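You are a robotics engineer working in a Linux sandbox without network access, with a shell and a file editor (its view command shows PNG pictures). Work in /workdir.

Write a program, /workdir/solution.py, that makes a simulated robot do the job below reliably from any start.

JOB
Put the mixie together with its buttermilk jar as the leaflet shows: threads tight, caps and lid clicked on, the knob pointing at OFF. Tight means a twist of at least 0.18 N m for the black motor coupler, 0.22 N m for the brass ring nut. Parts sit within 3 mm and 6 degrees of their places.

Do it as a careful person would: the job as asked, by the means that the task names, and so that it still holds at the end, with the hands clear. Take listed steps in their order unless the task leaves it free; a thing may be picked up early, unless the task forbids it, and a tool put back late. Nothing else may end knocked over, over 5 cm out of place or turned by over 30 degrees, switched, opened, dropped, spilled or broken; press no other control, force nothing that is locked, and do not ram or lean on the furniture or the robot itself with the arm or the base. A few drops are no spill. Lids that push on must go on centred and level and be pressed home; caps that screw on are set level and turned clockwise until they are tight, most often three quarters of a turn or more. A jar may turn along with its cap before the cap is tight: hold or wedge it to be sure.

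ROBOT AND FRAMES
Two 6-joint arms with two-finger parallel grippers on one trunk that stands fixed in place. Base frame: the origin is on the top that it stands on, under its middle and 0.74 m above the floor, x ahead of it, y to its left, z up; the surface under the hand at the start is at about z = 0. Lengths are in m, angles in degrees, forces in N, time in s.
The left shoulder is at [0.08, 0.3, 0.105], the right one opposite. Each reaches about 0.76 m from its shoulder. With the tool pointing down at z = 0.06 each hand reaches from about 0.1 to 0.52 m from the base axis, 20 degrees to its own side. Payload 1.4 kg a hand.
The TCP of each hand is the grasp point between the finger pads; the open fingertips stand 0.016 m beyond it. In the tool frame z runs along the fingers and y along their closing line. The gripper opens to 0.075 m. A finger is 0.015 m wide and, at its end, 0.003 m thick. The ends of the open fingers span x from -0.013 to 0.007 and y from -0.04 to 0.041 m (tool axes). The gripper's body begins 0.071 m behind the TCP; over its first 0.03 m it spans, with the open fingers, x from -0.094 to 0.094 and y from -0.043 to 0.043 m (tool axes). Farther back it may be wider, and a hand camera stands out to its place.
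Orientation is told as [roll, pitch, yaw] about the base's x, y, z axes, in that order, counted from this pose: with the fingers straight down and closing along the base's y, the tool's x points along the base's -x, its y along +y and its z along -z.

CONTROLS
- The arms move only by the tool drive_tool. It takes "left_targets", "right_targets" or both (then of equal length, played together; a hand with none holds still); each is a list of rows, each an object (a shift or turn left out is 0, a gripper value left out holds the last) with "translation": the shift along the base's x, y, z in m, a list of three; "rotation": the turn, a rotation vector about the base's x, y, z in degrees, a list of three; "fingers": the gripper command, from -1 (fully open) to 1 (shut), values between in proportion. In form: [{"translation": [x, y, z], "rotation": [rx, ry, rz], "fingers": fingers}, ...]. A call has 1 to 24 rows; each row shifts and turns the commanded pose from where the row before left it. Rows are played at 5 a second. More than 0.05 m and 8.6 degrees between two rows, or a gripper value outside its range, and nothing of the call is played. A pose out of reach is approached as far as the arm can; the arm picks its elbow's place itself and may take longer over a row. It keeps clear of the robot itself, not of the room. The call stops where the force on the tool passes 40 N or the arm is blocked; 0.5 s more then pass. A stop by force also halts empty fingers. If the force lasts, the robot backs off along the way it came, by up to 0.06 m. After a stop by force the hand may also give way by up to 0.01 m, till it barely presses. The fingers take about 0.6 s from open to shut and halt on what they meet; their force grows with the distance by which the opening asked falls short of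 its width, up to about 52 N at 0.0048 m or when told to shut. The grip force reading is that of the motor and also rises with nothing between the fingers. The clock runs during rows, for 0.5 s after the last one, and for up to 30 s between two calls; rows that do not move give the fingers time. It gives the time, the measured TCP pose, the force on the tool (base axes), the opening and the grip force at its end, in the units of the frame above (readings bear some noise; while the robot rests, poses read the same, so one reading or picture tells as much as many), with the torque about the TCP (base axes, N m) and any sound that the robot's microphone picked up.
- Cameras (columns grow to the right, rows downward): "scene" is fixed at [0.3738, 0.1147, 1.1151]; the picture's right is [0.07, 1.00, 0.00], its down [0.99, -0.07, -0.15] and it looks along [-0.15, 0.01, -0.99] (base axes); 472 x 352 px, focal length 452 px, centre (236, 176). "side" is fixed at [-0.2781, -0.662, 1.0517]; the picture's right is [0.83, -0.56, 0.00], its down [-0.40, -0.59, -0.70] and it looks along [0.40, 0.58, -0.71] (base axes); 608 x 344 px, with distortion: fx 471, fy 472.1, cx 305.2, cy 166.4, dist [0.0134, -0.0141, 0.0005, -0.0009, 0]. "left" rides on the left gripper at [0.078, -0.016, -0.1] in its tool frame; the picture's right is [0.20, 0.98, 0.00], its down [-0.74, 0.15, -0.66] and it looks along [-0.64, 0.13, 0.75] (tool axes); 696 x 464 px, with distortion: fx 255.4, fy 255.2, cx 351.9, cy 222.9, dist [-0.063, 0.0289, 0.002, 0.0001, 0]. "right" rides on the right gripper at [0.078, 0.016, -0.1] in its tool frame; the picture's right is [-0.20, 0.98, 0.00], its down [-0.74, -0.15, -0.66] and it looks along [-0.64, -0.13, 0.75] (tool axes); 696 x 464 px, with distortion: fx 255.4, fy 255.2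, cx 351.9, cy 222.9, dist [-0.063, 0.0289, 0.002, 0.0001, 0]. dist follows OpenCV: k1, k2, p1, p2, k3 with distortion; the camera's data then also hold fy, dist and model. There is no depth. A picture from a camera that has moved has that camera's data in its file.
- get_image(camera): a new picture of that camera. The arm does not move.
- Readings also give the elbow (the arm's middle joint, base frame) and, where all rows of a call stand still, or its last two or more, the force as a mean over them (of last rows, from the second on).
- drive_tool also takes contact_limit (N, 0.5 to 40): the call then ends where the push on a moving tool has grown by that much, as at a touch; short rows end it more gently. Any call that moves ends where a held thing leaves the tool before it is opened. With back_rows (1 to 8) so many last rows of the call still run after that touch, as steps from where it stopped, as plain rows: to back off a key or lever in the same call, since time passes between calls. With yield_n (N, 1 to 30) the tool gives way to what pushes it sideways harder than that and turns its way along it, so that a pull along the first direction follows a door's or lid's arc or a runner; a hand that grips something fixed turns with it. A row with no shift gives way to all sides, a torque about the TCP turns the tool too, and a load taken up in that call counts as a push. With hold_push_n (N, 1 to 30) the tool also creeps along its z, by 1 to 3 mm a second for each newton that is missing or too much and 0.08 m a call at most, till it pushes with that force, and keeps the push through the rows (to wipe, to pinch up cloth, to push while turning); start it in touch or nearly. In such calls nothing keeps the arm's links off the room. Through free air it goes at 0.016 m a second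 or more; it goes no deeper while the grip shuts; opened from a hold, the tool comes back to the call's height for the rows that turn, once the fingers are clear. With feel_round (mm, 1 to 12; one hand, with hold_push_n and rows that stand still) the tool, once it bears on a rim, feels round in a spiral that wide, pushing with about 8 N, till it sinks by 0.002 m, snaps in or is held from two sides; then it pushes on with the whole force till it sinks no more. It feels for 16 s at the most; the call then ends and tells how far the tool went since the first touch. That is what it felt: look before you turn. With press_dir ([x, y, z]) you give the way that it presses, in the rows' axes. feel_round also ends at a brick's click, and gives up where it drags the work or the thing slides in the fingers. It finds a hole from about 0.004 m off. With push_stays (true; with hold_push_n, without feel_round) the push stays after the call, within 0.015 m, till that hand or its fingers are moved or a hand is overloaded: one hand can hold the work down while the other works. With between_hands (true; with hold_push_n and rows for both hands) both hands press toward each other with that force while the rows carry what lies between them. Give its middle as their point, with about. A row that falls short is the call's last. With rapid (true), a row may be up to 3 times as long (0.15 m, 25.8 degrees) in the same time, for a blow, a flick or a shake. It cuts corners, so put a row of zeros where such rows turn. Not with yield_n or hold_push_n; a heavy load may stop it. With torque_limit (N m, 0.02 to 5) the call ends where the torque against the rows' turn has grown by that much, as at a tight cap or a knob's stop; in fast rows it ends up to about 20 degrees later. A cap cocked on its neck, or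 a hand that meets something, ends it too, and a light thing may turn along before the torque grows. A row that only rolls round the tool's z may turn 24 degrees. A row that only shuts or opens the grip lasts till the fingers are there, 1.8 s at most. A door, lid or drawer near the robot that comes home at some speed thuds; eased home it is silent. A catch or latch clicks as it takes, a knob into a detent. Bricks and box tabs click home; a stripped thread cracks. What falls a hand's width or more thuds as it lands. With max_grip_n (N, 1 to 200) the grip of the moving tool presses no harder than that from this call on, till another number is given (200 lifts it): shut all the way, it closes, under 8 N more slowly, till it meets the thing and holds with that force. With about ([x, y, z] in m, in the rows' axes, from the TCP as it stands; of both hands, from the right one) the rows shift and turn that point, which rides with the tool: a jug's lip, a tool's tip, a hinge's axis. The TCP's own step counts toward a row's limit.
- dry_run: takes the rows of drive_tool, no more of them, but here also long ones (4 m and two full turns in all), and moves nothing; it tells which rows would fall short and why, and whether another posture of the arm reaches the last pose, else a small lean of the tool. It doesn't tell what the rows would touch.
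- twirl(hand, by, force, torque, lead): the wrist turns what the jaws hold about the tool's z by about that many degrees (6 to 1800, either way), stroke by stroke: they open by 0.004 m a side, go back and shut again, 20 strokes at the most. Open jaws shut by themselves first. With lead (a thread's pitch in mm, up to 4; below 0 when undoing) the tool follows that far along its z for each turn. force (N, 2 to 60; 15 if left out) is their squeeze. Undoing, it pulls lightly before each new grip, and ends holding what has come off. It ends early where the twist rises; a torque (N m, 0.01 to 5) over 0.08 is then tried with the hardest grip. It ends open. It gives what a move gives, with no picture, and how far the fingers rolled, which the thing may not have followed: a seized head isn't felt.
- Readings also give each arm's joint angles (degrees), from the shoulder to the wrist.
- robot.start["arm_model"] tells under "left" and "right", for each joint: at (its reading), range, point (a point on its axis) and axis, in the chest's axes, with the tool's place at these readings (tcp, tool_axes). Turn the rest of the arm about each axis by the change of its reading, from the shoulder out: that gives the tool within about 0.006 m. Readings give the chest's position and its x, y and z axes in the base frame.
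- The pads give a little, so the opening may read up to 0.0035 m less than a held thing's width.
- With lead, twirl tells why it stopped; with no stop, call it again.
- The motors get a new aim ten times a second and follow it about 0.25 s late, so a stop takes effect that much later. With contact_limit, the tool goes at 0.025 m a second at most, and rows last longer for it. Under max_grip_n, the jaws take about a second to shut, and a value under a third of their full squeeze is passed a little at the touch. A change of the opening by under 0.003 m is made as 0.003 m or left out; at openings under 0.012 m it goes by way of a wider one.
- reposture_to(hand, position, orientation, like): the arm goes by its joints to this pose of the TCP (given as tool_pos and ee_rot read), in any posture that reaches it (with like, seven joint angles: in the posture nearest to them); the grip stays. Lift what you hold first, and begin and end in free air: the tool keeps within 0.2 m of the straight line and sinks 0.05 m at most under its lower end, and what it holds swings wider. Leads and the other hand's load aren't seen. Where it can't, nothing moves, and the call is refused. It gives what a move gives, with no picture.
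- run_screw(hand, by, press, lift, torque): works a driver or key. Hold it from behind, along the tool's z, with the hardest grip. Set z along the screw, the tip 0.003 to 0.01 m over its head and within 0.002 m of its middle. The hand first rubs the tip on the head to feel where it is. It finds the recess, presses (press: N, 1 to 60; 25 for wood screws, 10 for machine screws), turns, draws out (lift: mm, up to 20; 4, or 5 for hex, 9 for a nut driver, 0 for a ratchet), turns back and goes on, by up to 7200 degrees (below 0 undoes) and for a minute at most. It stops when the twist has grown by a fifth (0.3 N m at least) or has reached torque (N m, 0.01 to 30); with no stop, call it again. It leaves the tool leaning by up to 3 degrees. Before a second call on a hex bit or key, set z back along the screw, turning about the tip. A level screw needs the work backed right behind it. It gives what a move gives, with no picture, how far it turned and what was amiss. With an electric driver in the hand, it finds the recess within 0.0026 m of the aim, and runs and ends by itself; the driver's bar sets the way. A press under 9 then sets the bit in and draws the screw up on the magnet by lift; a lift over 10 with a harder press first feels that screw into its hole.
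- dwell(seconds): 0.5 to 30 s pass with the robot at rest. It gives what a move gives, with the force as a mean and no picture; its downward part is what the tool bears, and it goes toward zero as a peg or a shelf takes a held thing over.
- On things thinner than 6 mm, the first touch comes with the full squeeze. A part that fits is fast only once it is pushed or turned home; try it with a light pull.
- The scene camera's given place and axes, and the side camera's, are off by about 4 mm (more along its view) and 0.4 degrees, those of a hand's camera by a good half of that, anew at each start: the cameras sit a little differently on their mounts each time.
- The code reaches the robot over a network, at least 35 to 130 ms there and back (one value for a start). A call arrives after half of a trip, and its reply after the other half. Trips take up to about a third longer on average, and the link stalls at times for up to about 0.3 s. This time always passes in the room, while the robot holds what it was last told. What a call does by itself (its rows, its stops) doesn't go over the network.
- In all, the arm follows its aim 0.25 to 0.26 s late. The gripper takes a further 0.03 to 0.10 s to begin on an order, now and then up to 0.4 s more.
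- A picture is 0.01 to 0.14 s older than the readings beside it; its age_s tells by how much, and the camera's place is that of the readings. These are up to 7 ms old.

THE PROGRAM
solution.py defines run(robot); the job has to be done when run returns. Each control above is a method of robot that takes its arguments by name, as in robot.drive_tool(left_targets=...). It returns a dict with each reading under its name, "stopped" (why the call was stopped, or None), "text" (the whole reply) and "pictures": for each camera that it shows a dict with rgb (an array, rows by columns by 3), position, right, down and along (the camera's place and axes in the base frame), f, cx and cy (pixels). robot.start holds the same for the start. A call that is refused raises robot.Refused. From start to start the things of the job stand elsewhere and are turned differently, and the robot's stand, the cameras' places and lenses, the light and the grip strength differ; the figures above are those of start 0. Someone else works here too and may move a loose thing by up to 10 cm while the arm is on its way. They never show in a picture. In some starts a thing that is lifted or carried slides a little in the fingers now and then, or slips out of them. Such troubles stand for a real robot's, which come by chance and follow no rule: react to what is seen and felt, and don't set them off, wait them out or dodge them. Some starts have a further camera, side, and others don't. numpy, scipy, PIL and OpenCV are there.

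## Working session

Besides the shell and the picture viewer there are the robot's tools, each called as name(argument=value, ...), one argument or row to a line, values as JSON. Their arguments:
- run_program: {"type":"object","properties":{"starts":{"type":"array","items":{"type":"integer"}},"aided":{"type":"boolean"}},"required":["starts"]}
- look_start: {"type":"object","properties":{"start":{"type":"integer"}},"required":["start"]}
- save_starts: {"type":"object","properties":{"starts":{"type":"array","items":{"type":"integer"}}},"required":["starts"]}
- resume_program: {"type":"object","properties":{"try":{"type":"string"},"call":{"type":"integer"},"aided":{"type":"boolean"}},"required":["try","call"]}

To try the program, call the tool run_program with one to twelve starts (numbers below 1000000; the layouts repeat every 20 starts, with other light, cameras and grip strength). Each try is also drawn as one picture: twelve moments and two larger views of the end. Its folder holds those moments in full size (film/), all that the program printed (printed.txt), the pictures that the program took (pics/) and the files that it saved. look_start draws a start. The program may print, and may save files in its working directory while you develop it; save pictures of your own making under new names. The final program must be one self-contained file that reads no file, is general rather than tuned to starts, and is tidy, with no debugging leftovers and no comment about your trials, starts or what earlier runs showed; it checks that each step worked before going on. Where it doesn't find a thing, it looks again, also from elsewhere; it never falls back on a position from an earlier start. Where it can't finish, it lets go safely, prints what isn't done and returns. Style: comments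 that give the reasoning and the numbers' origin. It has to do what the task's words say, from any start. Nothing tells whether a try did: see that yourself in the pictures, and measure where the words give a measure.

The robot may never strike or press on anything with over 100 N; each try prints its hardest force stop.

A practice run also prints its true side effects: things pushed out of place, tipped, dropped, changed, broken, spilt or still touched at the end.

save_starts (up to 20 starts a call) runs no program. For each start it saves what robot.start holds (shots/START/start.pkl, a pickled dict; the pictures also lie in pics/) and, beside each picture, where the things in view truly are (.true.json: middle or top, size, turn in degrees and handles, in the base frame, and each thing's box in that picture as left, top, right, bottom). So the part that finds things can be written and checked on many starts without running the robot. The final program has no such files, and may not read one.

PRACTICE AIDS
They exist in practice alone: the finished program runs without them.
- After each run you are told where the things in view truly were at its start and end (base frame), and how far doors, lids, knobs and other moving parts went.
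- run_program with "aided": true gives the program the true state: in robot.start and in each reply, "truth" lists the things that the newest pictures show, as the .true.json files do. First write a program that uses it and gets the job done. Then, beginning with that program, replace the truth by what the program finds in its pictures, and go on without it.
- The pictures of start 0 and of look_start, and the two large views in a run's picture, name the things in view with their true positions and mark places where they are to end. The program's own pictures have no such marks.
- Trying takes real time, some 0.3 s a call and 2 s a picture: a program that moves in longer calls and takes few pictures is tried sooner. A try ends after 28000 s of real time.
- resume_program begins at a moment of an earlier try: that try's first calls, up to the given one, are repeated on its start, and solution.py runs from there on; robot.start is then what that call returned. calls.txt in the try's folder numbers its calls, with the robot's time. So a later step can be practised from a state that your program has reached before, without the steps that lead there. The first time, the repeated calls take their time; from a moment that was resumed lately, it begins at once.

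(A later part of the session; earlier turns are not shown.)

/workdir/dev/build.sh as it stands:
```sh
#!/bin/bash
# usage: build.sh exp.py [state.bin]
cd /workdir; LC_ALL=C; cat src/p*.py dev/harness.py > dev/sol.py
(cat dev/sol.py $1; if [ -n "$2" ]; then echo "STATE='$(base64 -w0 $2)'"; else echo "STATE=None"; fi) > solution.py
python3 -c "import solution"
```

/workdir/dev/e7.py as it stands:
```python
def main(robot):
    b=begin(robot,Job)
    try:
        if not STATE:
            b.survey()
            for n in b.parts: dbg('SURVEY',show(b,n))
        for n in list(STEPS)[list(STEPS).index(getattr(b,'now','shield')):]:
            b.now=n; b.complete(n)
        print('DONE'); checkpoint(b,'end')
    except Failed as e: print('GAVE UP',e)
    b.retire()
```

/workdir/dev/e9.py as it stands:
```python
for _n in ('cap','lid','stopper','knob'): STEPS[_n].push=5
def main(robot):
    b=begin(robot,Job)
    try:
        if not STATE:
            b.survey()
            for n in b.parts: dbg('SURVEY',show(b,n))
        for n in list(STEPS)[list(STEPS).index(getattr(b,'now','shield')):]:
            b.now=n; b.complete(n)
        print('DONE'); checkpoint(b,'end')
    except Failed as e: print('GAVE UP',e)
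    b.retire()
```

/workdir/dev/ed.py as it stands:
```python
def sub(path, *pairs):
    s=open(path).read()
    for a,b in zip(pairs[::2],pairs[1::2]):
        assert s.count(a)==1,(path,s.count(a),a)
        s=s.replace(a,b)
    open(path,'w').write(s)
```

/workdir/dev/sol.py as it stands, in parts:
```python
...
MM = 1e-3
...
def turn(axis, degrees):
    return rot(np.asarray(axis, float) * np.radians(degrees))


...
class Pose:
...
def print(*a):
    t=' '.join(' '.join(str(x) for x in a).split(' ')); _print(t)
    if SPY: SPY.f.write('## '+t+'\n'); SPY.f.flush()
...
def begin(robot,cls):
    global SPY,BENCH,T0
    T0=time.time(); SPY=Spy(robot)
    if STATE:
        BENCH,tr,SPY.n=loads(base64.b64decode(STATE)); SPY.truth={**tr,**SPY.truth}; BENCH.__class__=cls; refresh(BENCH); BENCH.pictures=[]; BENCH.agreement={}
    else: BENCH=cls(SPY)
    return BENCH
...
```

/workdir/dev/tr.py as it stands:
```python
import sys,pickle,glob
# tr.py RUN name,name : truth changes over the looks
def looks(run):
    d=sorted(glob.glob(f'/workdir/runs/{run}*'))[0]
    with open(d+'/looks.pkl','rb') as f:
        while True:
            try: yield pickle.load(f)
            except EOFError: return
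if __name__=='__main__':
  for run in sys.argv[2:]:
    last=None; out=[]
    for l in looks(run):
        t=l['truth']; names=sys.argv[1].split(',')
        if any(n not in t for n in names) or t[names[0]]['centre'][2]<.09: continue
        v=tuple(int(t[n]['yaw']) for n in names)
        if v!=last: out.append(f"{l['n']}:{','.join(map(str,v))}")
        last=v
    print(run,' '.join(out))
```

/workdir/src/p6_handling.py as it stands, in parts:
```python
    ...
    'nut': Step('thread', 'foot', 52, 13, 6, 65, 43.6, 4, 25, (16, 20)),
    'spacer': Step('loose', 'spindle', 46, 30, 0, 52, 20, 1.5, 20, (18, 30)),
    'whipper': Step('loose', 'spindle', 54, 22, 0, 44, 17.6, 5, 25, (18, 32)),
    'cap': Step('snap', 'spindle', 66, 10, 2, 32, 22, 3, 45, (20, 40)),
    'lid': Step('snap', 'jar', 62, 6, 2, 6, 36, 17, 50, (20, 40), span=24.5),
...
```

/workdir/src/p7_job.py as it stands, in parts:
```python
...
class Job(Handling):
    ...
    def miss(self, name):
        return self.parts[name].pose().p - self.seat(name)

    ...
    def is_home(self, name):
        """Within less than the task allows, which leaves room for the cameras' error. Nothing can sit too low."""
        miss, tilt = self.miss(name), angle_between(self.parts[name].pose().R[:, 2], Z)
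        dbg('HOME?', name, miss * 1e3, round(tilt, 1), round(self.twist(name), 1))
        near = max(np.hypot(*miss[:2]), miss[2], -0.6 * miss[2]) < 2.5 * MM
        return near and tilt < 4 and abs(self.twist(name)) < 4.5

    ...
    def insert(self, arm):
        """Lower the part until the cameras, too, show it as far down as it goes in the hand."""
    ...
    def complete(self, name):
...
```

resume_program(
  try="020_start6",
  call=406,
  aided=true,
)

```text
start 6: the program ran to its end; ended at 1418 s after 382 calls; force stops 0; side effects: none; picture: runs/024_start6/film.png
truly, at the start (base frame, m): mixie motor middle [0.322, 0.113, 0.059], turned -90.0 degrees; grey drip shield middle [0.236, -0.061, 0.008], turned -90.0 degrees; jar spindle middle [0.237, -0.221, 0.042], turned -90.0 degrees; black jar foot middle [0.23, 0.46, 0.037], turned -91.0 degrees; red seal middle [0.21, 0.285, 0.015], turned -91.0 degrees; steel mixie jar middle [0.397, 0.426, 0.038], turned -91.0 degrees; orange spacer middle [0.3, 0.283, 0.016], turned -91.0 degrees; wavy whipper middle [0.326, -0.156, 0.01], turned -90.0 degrees; black motor coupler middle [0.236, -0.141, 0.014], turned -90.0 degrees; brass ring nut middle [0.326, -0.066, 0.01], turned -90.0 degrees; blue spindle cap middle [0.327, -0.246, 0.013], turned -90.0 degrees; white jar lid middle [0.436, -0.105, 0.018], turned -90.0 degrees; red lid stopper middle [0.442, -0.255, 0.015], turned -90.0 degrees; speed knob middle [0.395, 0.282, 0.013], turned -91.0 degrees; teal tray middle [0.321, 0.383, 0.011], turned -91.0 degrees; dark green tray middle [0.351, -0.166, 0.007], turned -90.0 degrees
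truly, at the end (base frame, m): mixie motor middle [0.322, 0.113, 0.059], turned -90.0 degrees; grey drip shield middle [0.352, 0.112, 0.104], turned -56.0 degrees; black jar foot middle [0.35, 0.111, 0.133], turned 149.0 degrees; red seal middle [0.351, 0.113, 0.145], turned -150.0 degrees; steel mixie jar middle [0.352, 0.093, 0.182], turned -89.0 degrees; orange spacer middle [0.352, 0.113, 0.169], turned -117.0 degrees; wavy whipper middle [0.352, 0.113, 0.179], turned -57.0 degrees; black motor coupler middle [0.352, 0.113, 0.117], turned -49.0 degrees; brass ring nut middle [0.351, 0.113, 0.157], turned -77.0 degrees; white jar lid middle [0.351, 0.114, 0.224], turned -75.0 degrees; red lid stopper middle [0.351, 0.114, 0.24], turned -10.0 degrees; speed knob middle [0.239, 0.114, 0.051], turned -90.0 degrees; dishcloth middle [0.156, -0.497, 0.019], its own corners [[0.114, -0.474, 0.001], [0.111, -0.553, 0.007], [0.253, -0.544, 0.002], [0.3, -0.422, 0.001]], 27% lying open; teal tray middle [0.321, 0.383, 0.011], turned -91.0 degrees; dark green tray middle [0.351, -0.166, 0.007], turned -90.0 degrees
whipper: the whipper was moved
DONE
real 1279 cpu 93
```

```bash
cd /workdir; grep 'TURN\|HOME\|^##\|tighten' runs/024_start6/calls.log | cut -c1-120 | head -40; python3 dev/tr.py jar 024_start6 020_start6 | cut -c1-300; dev/build.sh dev/e9.py runs/020_start15/state_657.bin
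```

```text
#  tighten [ 0.1 -1.8 1.4] 0.2
#  tighten [ 1.8 -1.3 3.6] 1.9
#  tighten [ 1.4 -0.7 4.5] 2.9
#  TURN -1.5 [-38.2 -30.3 11.1]
#  tighten [-1.5 0.5 0.5] 1.0
#  tighten [-1.2 0.1 0.9] 1.1
#  tighten [0.4 0.1 4.1] 2.6
#  tighten [-1.3 0.1 5.9] 3.9
#  HOME? nut [-0.5 0. 0.5] 0.4 0
#  HOME? spacer [-1.1 0.4 2. ] 0.9 0
## whipper: the whipper was moved
#  HOME? whipper [ 0.8 -1.2 1.3] 0.9 0
#  HOME? cap [ 0.2 -0.6 1.9] 0.4 0
#  HOME? lid [-0. -0.2 -0.6] 0.2 0
#  HOME? stopper [-0. 0. -0.2] 0.8 0
#  HOME? knob [-0.5 -0.1 0.4] 1.0 0.2
## DONE
## real 1279 cpu 93
024_start6 411:-86 417:-87 423:-88 465:-87 471:-90 526:-89
020_start6 344:-84 351:-86 412:-87 466:-105 475:-106 526:-105
```

resume_program(
  try="020_start15",
  call=657,
  aided=true,
)

```text
start 15: the program ran to its end; ended at 1576 s after 257 calls; force stops 0; side effects: none; picture: runs/025_start15/film.png
truly, at the start (base frame, m): mixie motor middle [0.296, 0.122, 0.059], turned -86.0 degrees; grey drip shield middle [0.235, -0.058, 0.008], turned -89.0 degrees; jar spindle middle [0.239, -0.218, 0.042], turned -89.0 degrees; black jar foot middle [0.253, 0.478, 0.037], turned -89.0 degrees; red seal middle [0.238, 0.302, 0.015], turned -89.0 degrees; steel mixie jar middle [0.421, 0.449, 0.038], turned -89.0 degrees; orange spacer middle [0.328, 0.304, 0.016], turned -89.0 degrees; wavy whipper middle [0.327, -0.151, 0.01], turned -89.0 degrees; black motor coupler middle [0.237, -0.138, 0.014], turned -89.0 degrees; brass ring nut middle [0.325, -0.061, 0.01], turned -89.0 degrees; blue spindle cap middle [0.329, -0.241, 0.013], turned -89.0 degrees; white jar lid middle [0.436, -0.098, 0.018], turned -89.0 degrees; red lid stopper middle [0.444, -0.248, 0.015],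 turned -89.0 degrees; speed knob middle [0.423, 0.305, 0.013], turned -89.0 degrees; teal tray middle [0.347, 0.404, 0.011], turned -89.0 degrees; dark green tray middle [0.352, -0.16, 0.007], turned -89.0 degrees
truly, at the end (base frame, m): mixie motor middle [0.296, 0.122, 0.059], turned -86.0 degrees; grey drip shield middle [0.326, 0.124, 0.104], turned -56.0 degrees; black jar foot middle [0.325, 0.121, 0.133], turned 153.0 degrees; red seal middle [0.327, 0.124, 0.145], turned -139.0 degrees; steel mixie jar middle [0.327, 0.103, 0.182], turned -88.0 degrees; orange spacer middle [0.326, 0.124, 0.169], turned -126.0 degrees; wavy whipper middle [0.326, 0.123, 0.179], turned -55.0 degrees; black motor coupler middle [0.326, 0.124, 0.117], turned -51.0 degrees; brass ring nut middle [0.327, 0.123, 0.157], turned -82.0 degrees; white jar lid middle [0.326, 0.124, 0.224], turned -75.0 degrees; red lid stopper middle [0.326, 0.124, 0.24], turned -11.0 degrees; speed knob middle [0.213, 0.115, 0.051], turned -86.0 degrees; dishcloth middle [0.156, -0.497, 0.019], its own corners [[0.114, -0.474, 0.001], [0.111, -0.553, 0.007], [0.253, -0.544, 0.002], [0.3, -0.422, 0.001]], 27% lying open; teal tray middle [0.347, 0.404, 0.011], turned -89.0 degrees; dark green tray middle [0.352, -0.16, 0.007], turned -89.0 degrees
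DONE
real 735 cpu 65
```

```bash
cd /workdir; grep '#  press\|HOME\|^##\|heard' runs/025_start15/calls.log | sed -E 's/.*(F\[[^]]*\]).*heard/\1 heard/' | cut -c1-100
```

```text
#  press [-0.5 0.4 2. ] 4 [ 1.1 -0.7 1.5]
#  press [-0.9 0.8 0.6] 8 [-0.1 0.9 3.2]
#  press [-1.1 1.4 -0.1] 11 [-0.2 -0.8 8. ]
#  press [-1.3 1.8 -0.4] 15 [ 0.7 -3.3 13.8]
#  press [-2. 2.1 -1.5] 19 [-1.5 0.8 12.9]
#  press [-2. 2.7 -2.2] 23 [-1.3 -0.5 17.1]
F[0.0 0.3 21.7] heard: snap
#  press [-1.9 3.2 -4.1] 26 [ 0. 0.3 21.7]
#  HOME? cap [-1. 0.2 2. ] 0.5 0
#  press [-0.5 -0.5 1.9] 4 [ 1.3 -1. 1.6]
#  press [-0.2 0.2 0.9] 8 [ 2. -2.8 7.1]
#  press [-0.3 0.5 0.4] 11 [ 0.5 -0.8 9.2]
#  press [-0.4 1. 0.1] 15 [ 0.3 -0.7 12.4]
#  press [-0.6 1.5 -0.7] 19 [-0.7 0.1 14.1]
F[-1.4 -0.8 17.8] heard: snap
#  press [-1.4 2.4 -2.3] 23 [-1.4 -0.8 17.8]
#  HOME? lid [ 0.5 -0.2 0.7] 0.2 0
#  press [0.1 0.2 2.6] 4 [ 1.2 -0.8 1.1]
#  press [-0.2 0.5 0.8] 8 [ 0.7 -0.5 5. ]
#  press [-0.1 0.9 0.4] 11 [ 0.1 -0.7 7.8]
#  press [ 0. 1.5 -0.2] 15 [-0.2 0.1 11.4]
#  press [-1.3 2.9 -1.3] 19 [-1.2 0.9 14.4]
F[-1.3 0.0 18.8] heard: snap
#  press [-0.9 3.5 -3.1] 23 [-1.3 0. 18.8]
#  HOME? stopper [-0.9 0.4 0.3] 1.2 0
#  press [-0.2 0. 4.1] 4 [0. 1. 1.2]
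#  press [-0.9 -0.7 -0.9] 8 [-0.7 -1.1 3.2]
#  press [-1.1 -0.8 -1.6] 11 [-0.4 0. 6.6]
#  press [-1.2 -0.8 -2.2] 15 [-1. -2.3 10.6]
#  press [-1.8 -1.5 -3.5] 19 [-0.2 0.4 14.6]
F[0.1 0.3 19.0] heard: snap
#  press [-1.9 -1.1 -4.4] 23 [ 0.1 0.3 19. ]
#  HOME? knob [-0.1 -0.1 1.8] 0.7 -0.5
## DONE
## real 735 cpu 65
```

```bash
cd /workdir && cat > dev/hm.py <<'E'
import re,glob,sys,numpy as np,collections
np.set_printoptions(precision=1,suppress=True)
D=collections.defaultdict(list)
for p in sys.argv[1:]:
  for f in sorted(glob.glob(f'runs/{p}*/calls.log')):
    for m in re.finditer(r'HOME\? (\w+) \[(.*?)\] (\S+) (\S+)',open(f).read()):
        v=[float(x) for x in m[2].split()]; D[m[1]].append([np.hypot(*v[:2]),v[2],float(m[3]),float(m[4])])
for n,v in D.items():
    v=np.array(v); print(n,len(v),'xy',np.percentile(v[:,0],[50,100]),'z',np.percentile(v[:,1],[0,50,100]),'tilt',np.percentile(v[:,2],[50,100]),'tw',np.percentile(v[:,3],[0,100]))
E
python3 dev/hm.py 019 020 024 025
```

```text
shield 20 xy [0.4 1.3] z [-1.8  0.2  0.4] tilt [0.4 3.6] tw [0. 0.]
coupler 25 xy [0.4 1.1] z [-0.4  0.2  3.9] tilt [0.6 1.3] tw [0. 0.]
spindle 17 xy [0.6 1.2] z [-0.6 -0.1  0.5] tilt [0.2 1. ] tw [0. 0.]
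foot 17 xy [0.7 1. ] z [0.2 0.6 1.1] tilt [0.1 0.4] tw [-1.3  0.3]
seal 17 xy [0.9 1.3] z [-2.5 -0.3  0.7] tilt [0.7 2.1] tw [0. 0.]
jar 122 xy [0.9 1.5] z [-0.4  0.3  2.1] tilt [0.4 1.8] tw [-2.5  2.4]
nut 16 xy [0.3 0.6] z [-0.9  0.1  1.2] tilt [0.5 0.9] tw [0. 0.]
spacer 17 xy [0.9 1.3] z [0.  0.8 2.3] tilt [0.6 2.1] tw [0. 0.]
whipper 18 xy [0.7 2. ] z [0.2 0.8 3.2] tilt [0.6 1. ] tw [0. 0.]
cap 17 xy [0.9 2.1] z [0.2 0.8 2.6] tilt [0.8 2.3] tw [0. 0.]
lid 16 xy [0.3 1.1] z [-0.7 -0.3  0.7] tilt [0.2 0.7] tw [0. 0.]
stopper 15 xy [0.2 1. ] z [-0.5 -0.2  1.3] tilt [0.6 1.2] tw [0. 0.]
knob 14 xy [0.5 1.1] z [-0.3  0.2  1.8] tilt [0.3 1. ] tw [-0.5  0.8]
```

```bash
cd /workdir && for r in runs/019_* runs/02[045]_*; do echo -n "$(basename $r): "; grep 'HOME? \(spin\|foot\|nut\|spac\|whip\|cap\|lid\)' $r/calls.log | sed -E 's/.*HOME\? (....?)[a-z]* \[ *\S+ +\S+ +([-0-9.]+).*/\1\2/' | tr '\n' ' '; echo; done; grep -h 'HOME? \(spac\|whip\)' -B3 runs/024_start6/calls.log | grep -v image | cut -c1-260
```

```text
019_start0: spin-0. foot0.7 nut0.2 spac2. whip0.9 cap0.8 lid-0.4 
019_start1: spin-0.2 foot0.6 nut0.1 spac1.4 whip0.8 cap0.8 lid-0.5 
019_start19: spin0.1 foot0.7 nut-0.3 spac0.3 whip0.4 cap0.2 lid-0.3 
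019_start2: spin-0.4 foot0.7 nut0.1 spac2.3 spac0.4 whip2.4 whip3.2 whip2. cap2.6 cap1.6 lid0.1 
019_start3: spin-0.1 foot0.8 nut0.1 spac1.1 whip0.8 cap0.7 lid-0.6 
019_start4: spin0.5 foot1.1 nut1.2 spac0.4 whip2.4 whip1.6 cap1.3 lid-0.5 
019_start5: 
019_start8: 
020_start10: spin-0.1 foot0.3 nut0.5 spac0.3 whip0.2 cap0.2 lid-0.2 
020_start12: spin-0.3 foot0.2 
020_start13: spin-0.1 foot0.5 nut-0. spac0.7 whip0.8 cap0.7 lid-0. 
020_start14: spin-0.1 foot0.5 nut-0.4 spac1. whip0.8 cap0.7 lid-0.7 
020_start15: spin-0.6 foot0.5 nut-0.9 spac0.1 whip0.4 cap1.6 lid-0.1 
020_start16: spin-0.1 foot0.5 nut0.3 spac0.9 whip0.8 cap0.9 lid-0.3 
020_start17: 
020_start18: spin-0. foot0.4 nut0.1 spac0.6 whip0.2 cap0.3 lid-0.6 
020_start25: spin0.1 foot0.6 nut0.1 spac0.8 whip0.6 cap0.6 lid-0.3 
020_start28: spin-0.3 foot0.6 
020_start6: spin-0.3 foot0.6 nut-0.1 spac0. 
020_start7: spin-0.1 foot0.5 nut0. spac1. whip0.7 cap0.8 lid-0.7 
024_start6: nut0.5 spac2. whip1.3 cap1.9 lid-0.6 
025_start15: cap2. lid0.7 
#  look 530 0.3s spac:0.74 jar:0.71 foot:0.58 spin:0.59 moto:0.74 nut:0.86 fing:0.88 | spacer [348.6 117.3 166. ] tilt[ 0.8 -0.1] yaw -33.2 rel [ -0.6 0.1 166.2] TRUE [351. 112. 165.] top 173 tilt 0 yaw -25.0
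#  relook 530 0.4s spac:0.75 jar:0.71 foot:0.60 spin:0.59 moto:0.73 nut:0.86 fing:0.88 | spacer [348.5 117.3 166.5] tilt[1. 0.1] yaw -33.1 rel [ -0.8 0.1 166.6] TRUE [351. 112. 165.] top 173 tilt 0 yaw -25.0
#  HOME? spacer [-1.1 0.4 2. ] 0.9 0
--
#  look 585 0.3s whip:0.70 jar:0.70 foot:0.57 spin:0.37 moto:0.72 nut:0.71 fing:0.85 | whipper [350.2 115.6 173.4] tilt[ 0.6 -0.6] yaw 35.0 rel [ 1.2 -1.4 173.6] TRUE [353. 111. 173.] top 185 tilt 0 yaw 34.0
#  relook 585 0.4s whip:0.71 jar:0.70 foot:0.58 spin:0.37 moto:0.72 nut:0.71 fing:0.85 | whipper [350.1 115.6 173.5] tilt[ 0.4 -0.5] yaw 35.0 rel [ 1.1 -1.4 173.7] TRUE [353. 111. 173.] top 185 tilt 0 yaw 34.0
#  HOME? whipper [ 0.8 -1.2 1.3] 0.9 0
```

```bash
cd /workdir && cat > /tmp/e.py <<'E'
import sys; sys.path.insert(0,'dev')
from ed import sub
sub('src/p7_job.py',
"""        near = max(np.hypot(*miss[:2]), miss[2], -0.6 * miss[2]) < 2.5 * MM
""",
"""        leeway = 3 * MM if self.attempt or self.clicked else 2.5 * MM
        near = max(np.hypot(*miss[:2]), miss[2] * (not self.clicked), -0.6 * miss[2]) < leeway
""",
"""Within less than the task allows, which leaves room for the cameras' error. Nothing can sit too low.""",
"""A first try has to leave room for the cameras' error. A click proves the height; too low is an error.""")
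sub('src/p6_handling.py',"'spindle', 46, 30,","'spindle', 46.5, 29.5,","'spindle', 54, 22,","'spindle', 54.5, 21.5,","'spindle', 66, 10,","'spindle', 66.5, 9.5,")
E
python3 /tmp/e.py; cat > dev/e10.py <<'E'
_tw=Job.twist; Job.twist=lambda s,n:_tw(s,n)-12*(n=='jar')
_se=Job.seated
Job.seated=lambda s,arm,n,grip,off=0:_se(s,arm,n,Pose(turn(Z,12*(n=='jar')))@grip,off)
def main(robot):
    b=begin(robot,Job)
    b.complete('nut'); print('DONE')
E
dev/build.sh dev/e10.py runs/020_start6/state_406.bin
```

```text
(no output)
```

resume_program(
  try="020_start6",
  call=406,
  aided=true,
)

```text
start 6: the program ran to its end; ended at 1010 s after 155 calls; force stops 0; side effects: none; picture: runs/026_start6/film.png
truly, at the start (base frame, m): mixie motor middle [0.322, 0.113, 0.059], turned -90.0 degrees; grey drip shield middle [0.236, -0.061, 0.008], turned -90.0 degrees; jar spindle middle [0.237, -0.221, 0.042], turned -90.0 degrees; black jar foot middle [0.23, 0.46, 0.037], turned -91.0 degrees; red seal middle [0.21, 0.285, 0.015], turned -91.0 degrees; steel mixie jar middle [0.397, 0.426, 0.038], turned -91.0 degrees; orange spacer middle [0.3, 0.283, 0.016], turned -91.0 degrees; wavy whipper middle [0.326, -0.156, 0.01], turned -90.0 degrees; black motor coupler middle [0.236, -0.141, 0.014], turned -90.0 degrees; brass ring nut middle [0.326, -0.066, 0.01], turned -90.0 degrees; blue spindle cap middle [0.327, -0.246, 0.013], turned -90.0 degrees; white jar lid middle [0.436, -0.105, 0.018], turned -90.0 degrees; red lid stopper middle [0.442, -0.255, 0.015], turned -90.0 degrees; speed knob middle [0.395, 0.282, 0.013], turned -91.0 degrees; teal tray middle [0.321, 0.383, 0.011], turned -91.0 degrees; dark green tray middle [0.351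, -0.166, 0.007], turned -90.0 degrees
truly, at the end (base frame, m): mixie motor middle [0.322, 0.113, 0.059], turned -90.0 degrees; jar spindle middle [0.352, 0.113, 0.157], turned -46.0 degrees; black jar foot middle [0.351, 0.111, 0.133], turned 148.0 degrees; steel mixie jar middle [0.356, 0.092, 0.182], turned -79.0 degrees; orange spacer middle [0.3, 0.283, 0.016], turned -91.0 degrees; wavy whipper middle [0.326, -0.156, 0.01], turned -90.0 degrees; brass ring nut middle [0.352, 0.113, 0.157], turned -79.0 degrees; blue spindle cap middle [0.327, -0.246, 0.013], turned -90.0 degrees; white jar lid middle [0.436, -0.105, 0.018], turned -90.0 degrees; red lid stopper middle [0.442, -0.255, 0.015], turned -90.0 degrees; speed knob middle [0.395, 0.282, 0.013], turned -91.0 degrees; dark green tray middle [0.351, -0.166, 0.007], turned -90.0 degrees; mixie leaflet middle [0.645, 0.097, 0.133], turned -92.0 degrees; teal tray middle [0.321, 0.383, 0.011], turned -91.0 degrees
nut: the jar has left its place
DONE
real 601 cpu 29
```

```bash
cd /workdir; grep 'TURN\|HOME\|^##\|tighten\|stroke\|CHECK\|grip ' runs/026_start6/calls.log | cut -c1-120 | tail -40; python3 dev/tr.py jar 026_start6 | cut -c1-300
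```

```text
#  stroke 0 [-0.3 -1.9 1.2] False
#  stroke 0 [ 0.3 -1.1 0.9] False
#  stroke 1 [0.7 2. 1.3] False
#  stroke 0 [-0.6 -2.2 0.9] False
#  stroke 1 [-0.3 -0.1 0.5] False
#  stroke 1 [0.5 1.2 0.8] False
#  stroke 1 [-0.4 -1.8 1.2] False
#  stroke 1 [ 0.1 -2.7 1.1] False
#  stroke 1 [-1. -1.7 1.3] False
#  stroke 1 [-0.1 -1.5 0.3] False
#  stroke 57 [-0.1 1.7 0.2] True
#  tighten [-0.6 0.5 1. ] 0.2
#  tighten [-1.2 -0.9 1.9] 1.0
#  tighten [ 1.5 -0.4 4.9] 2.5
#  TURN 0.75 [-51.5 -43.2 19.2]
## nut: the jar has left its place
#  CHECKPOINT jar 496 t 903.0 real 386
#  grip jar left -62 19
#  CHECKPOINT jar over 509 t 933.8 real 431
#  CHECKPOINT jar down 513 t 937.1 real 446
#  HOME? jar [-0.9 0.7 -0.3] 0.5 2.6
#  CHECKPOINT nut 517 t 942.0 real 454
#  grip nut left -32 16
#  CHECKPOINT nut over 527 t 958.2 real 476
#  CHECKPOINT nut down 531 t 961.2 real 489
#  stroke 1 [0.2 1.4 1.1] False
#  stroke 0 [-0.3 -2.9 0.5] False
#  stroke 56 [ 0.3 -0.1 0.8] True
#  tighten [-1.7 0.6 0.7] 0.3
#  tighten [-1.6 -0.8 3.1] 1.4
#  tighten [ 0.2 -0.8 5.8] 2.9
#  TURN 0.0 [-42.5 -35.2 0. ]
#  stroke 110 [-0.4 -0.5 -1.1] True
#  tighten [-1.5 -1. 0.5] 1.1
#  tighten [-1.4 0.3 0.7] 1.7
#  tighten [-1.5 -1. 3.7] 2.7
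#  tighten [-2.8 -0.6 6.6] 4.1
#  HOME? nut [-0.2 0.2 -0.2] 0.3 0
## DONE
## real 601 cpu 29
026_start6 411:-86 417:-88 465:-89 480:-90 491:-87 500:-86 513:-77 536:-78 542:-79
```

```bash
cd /workdir && dev/build.sh dev/e7.py
```

```text
(no output)
```

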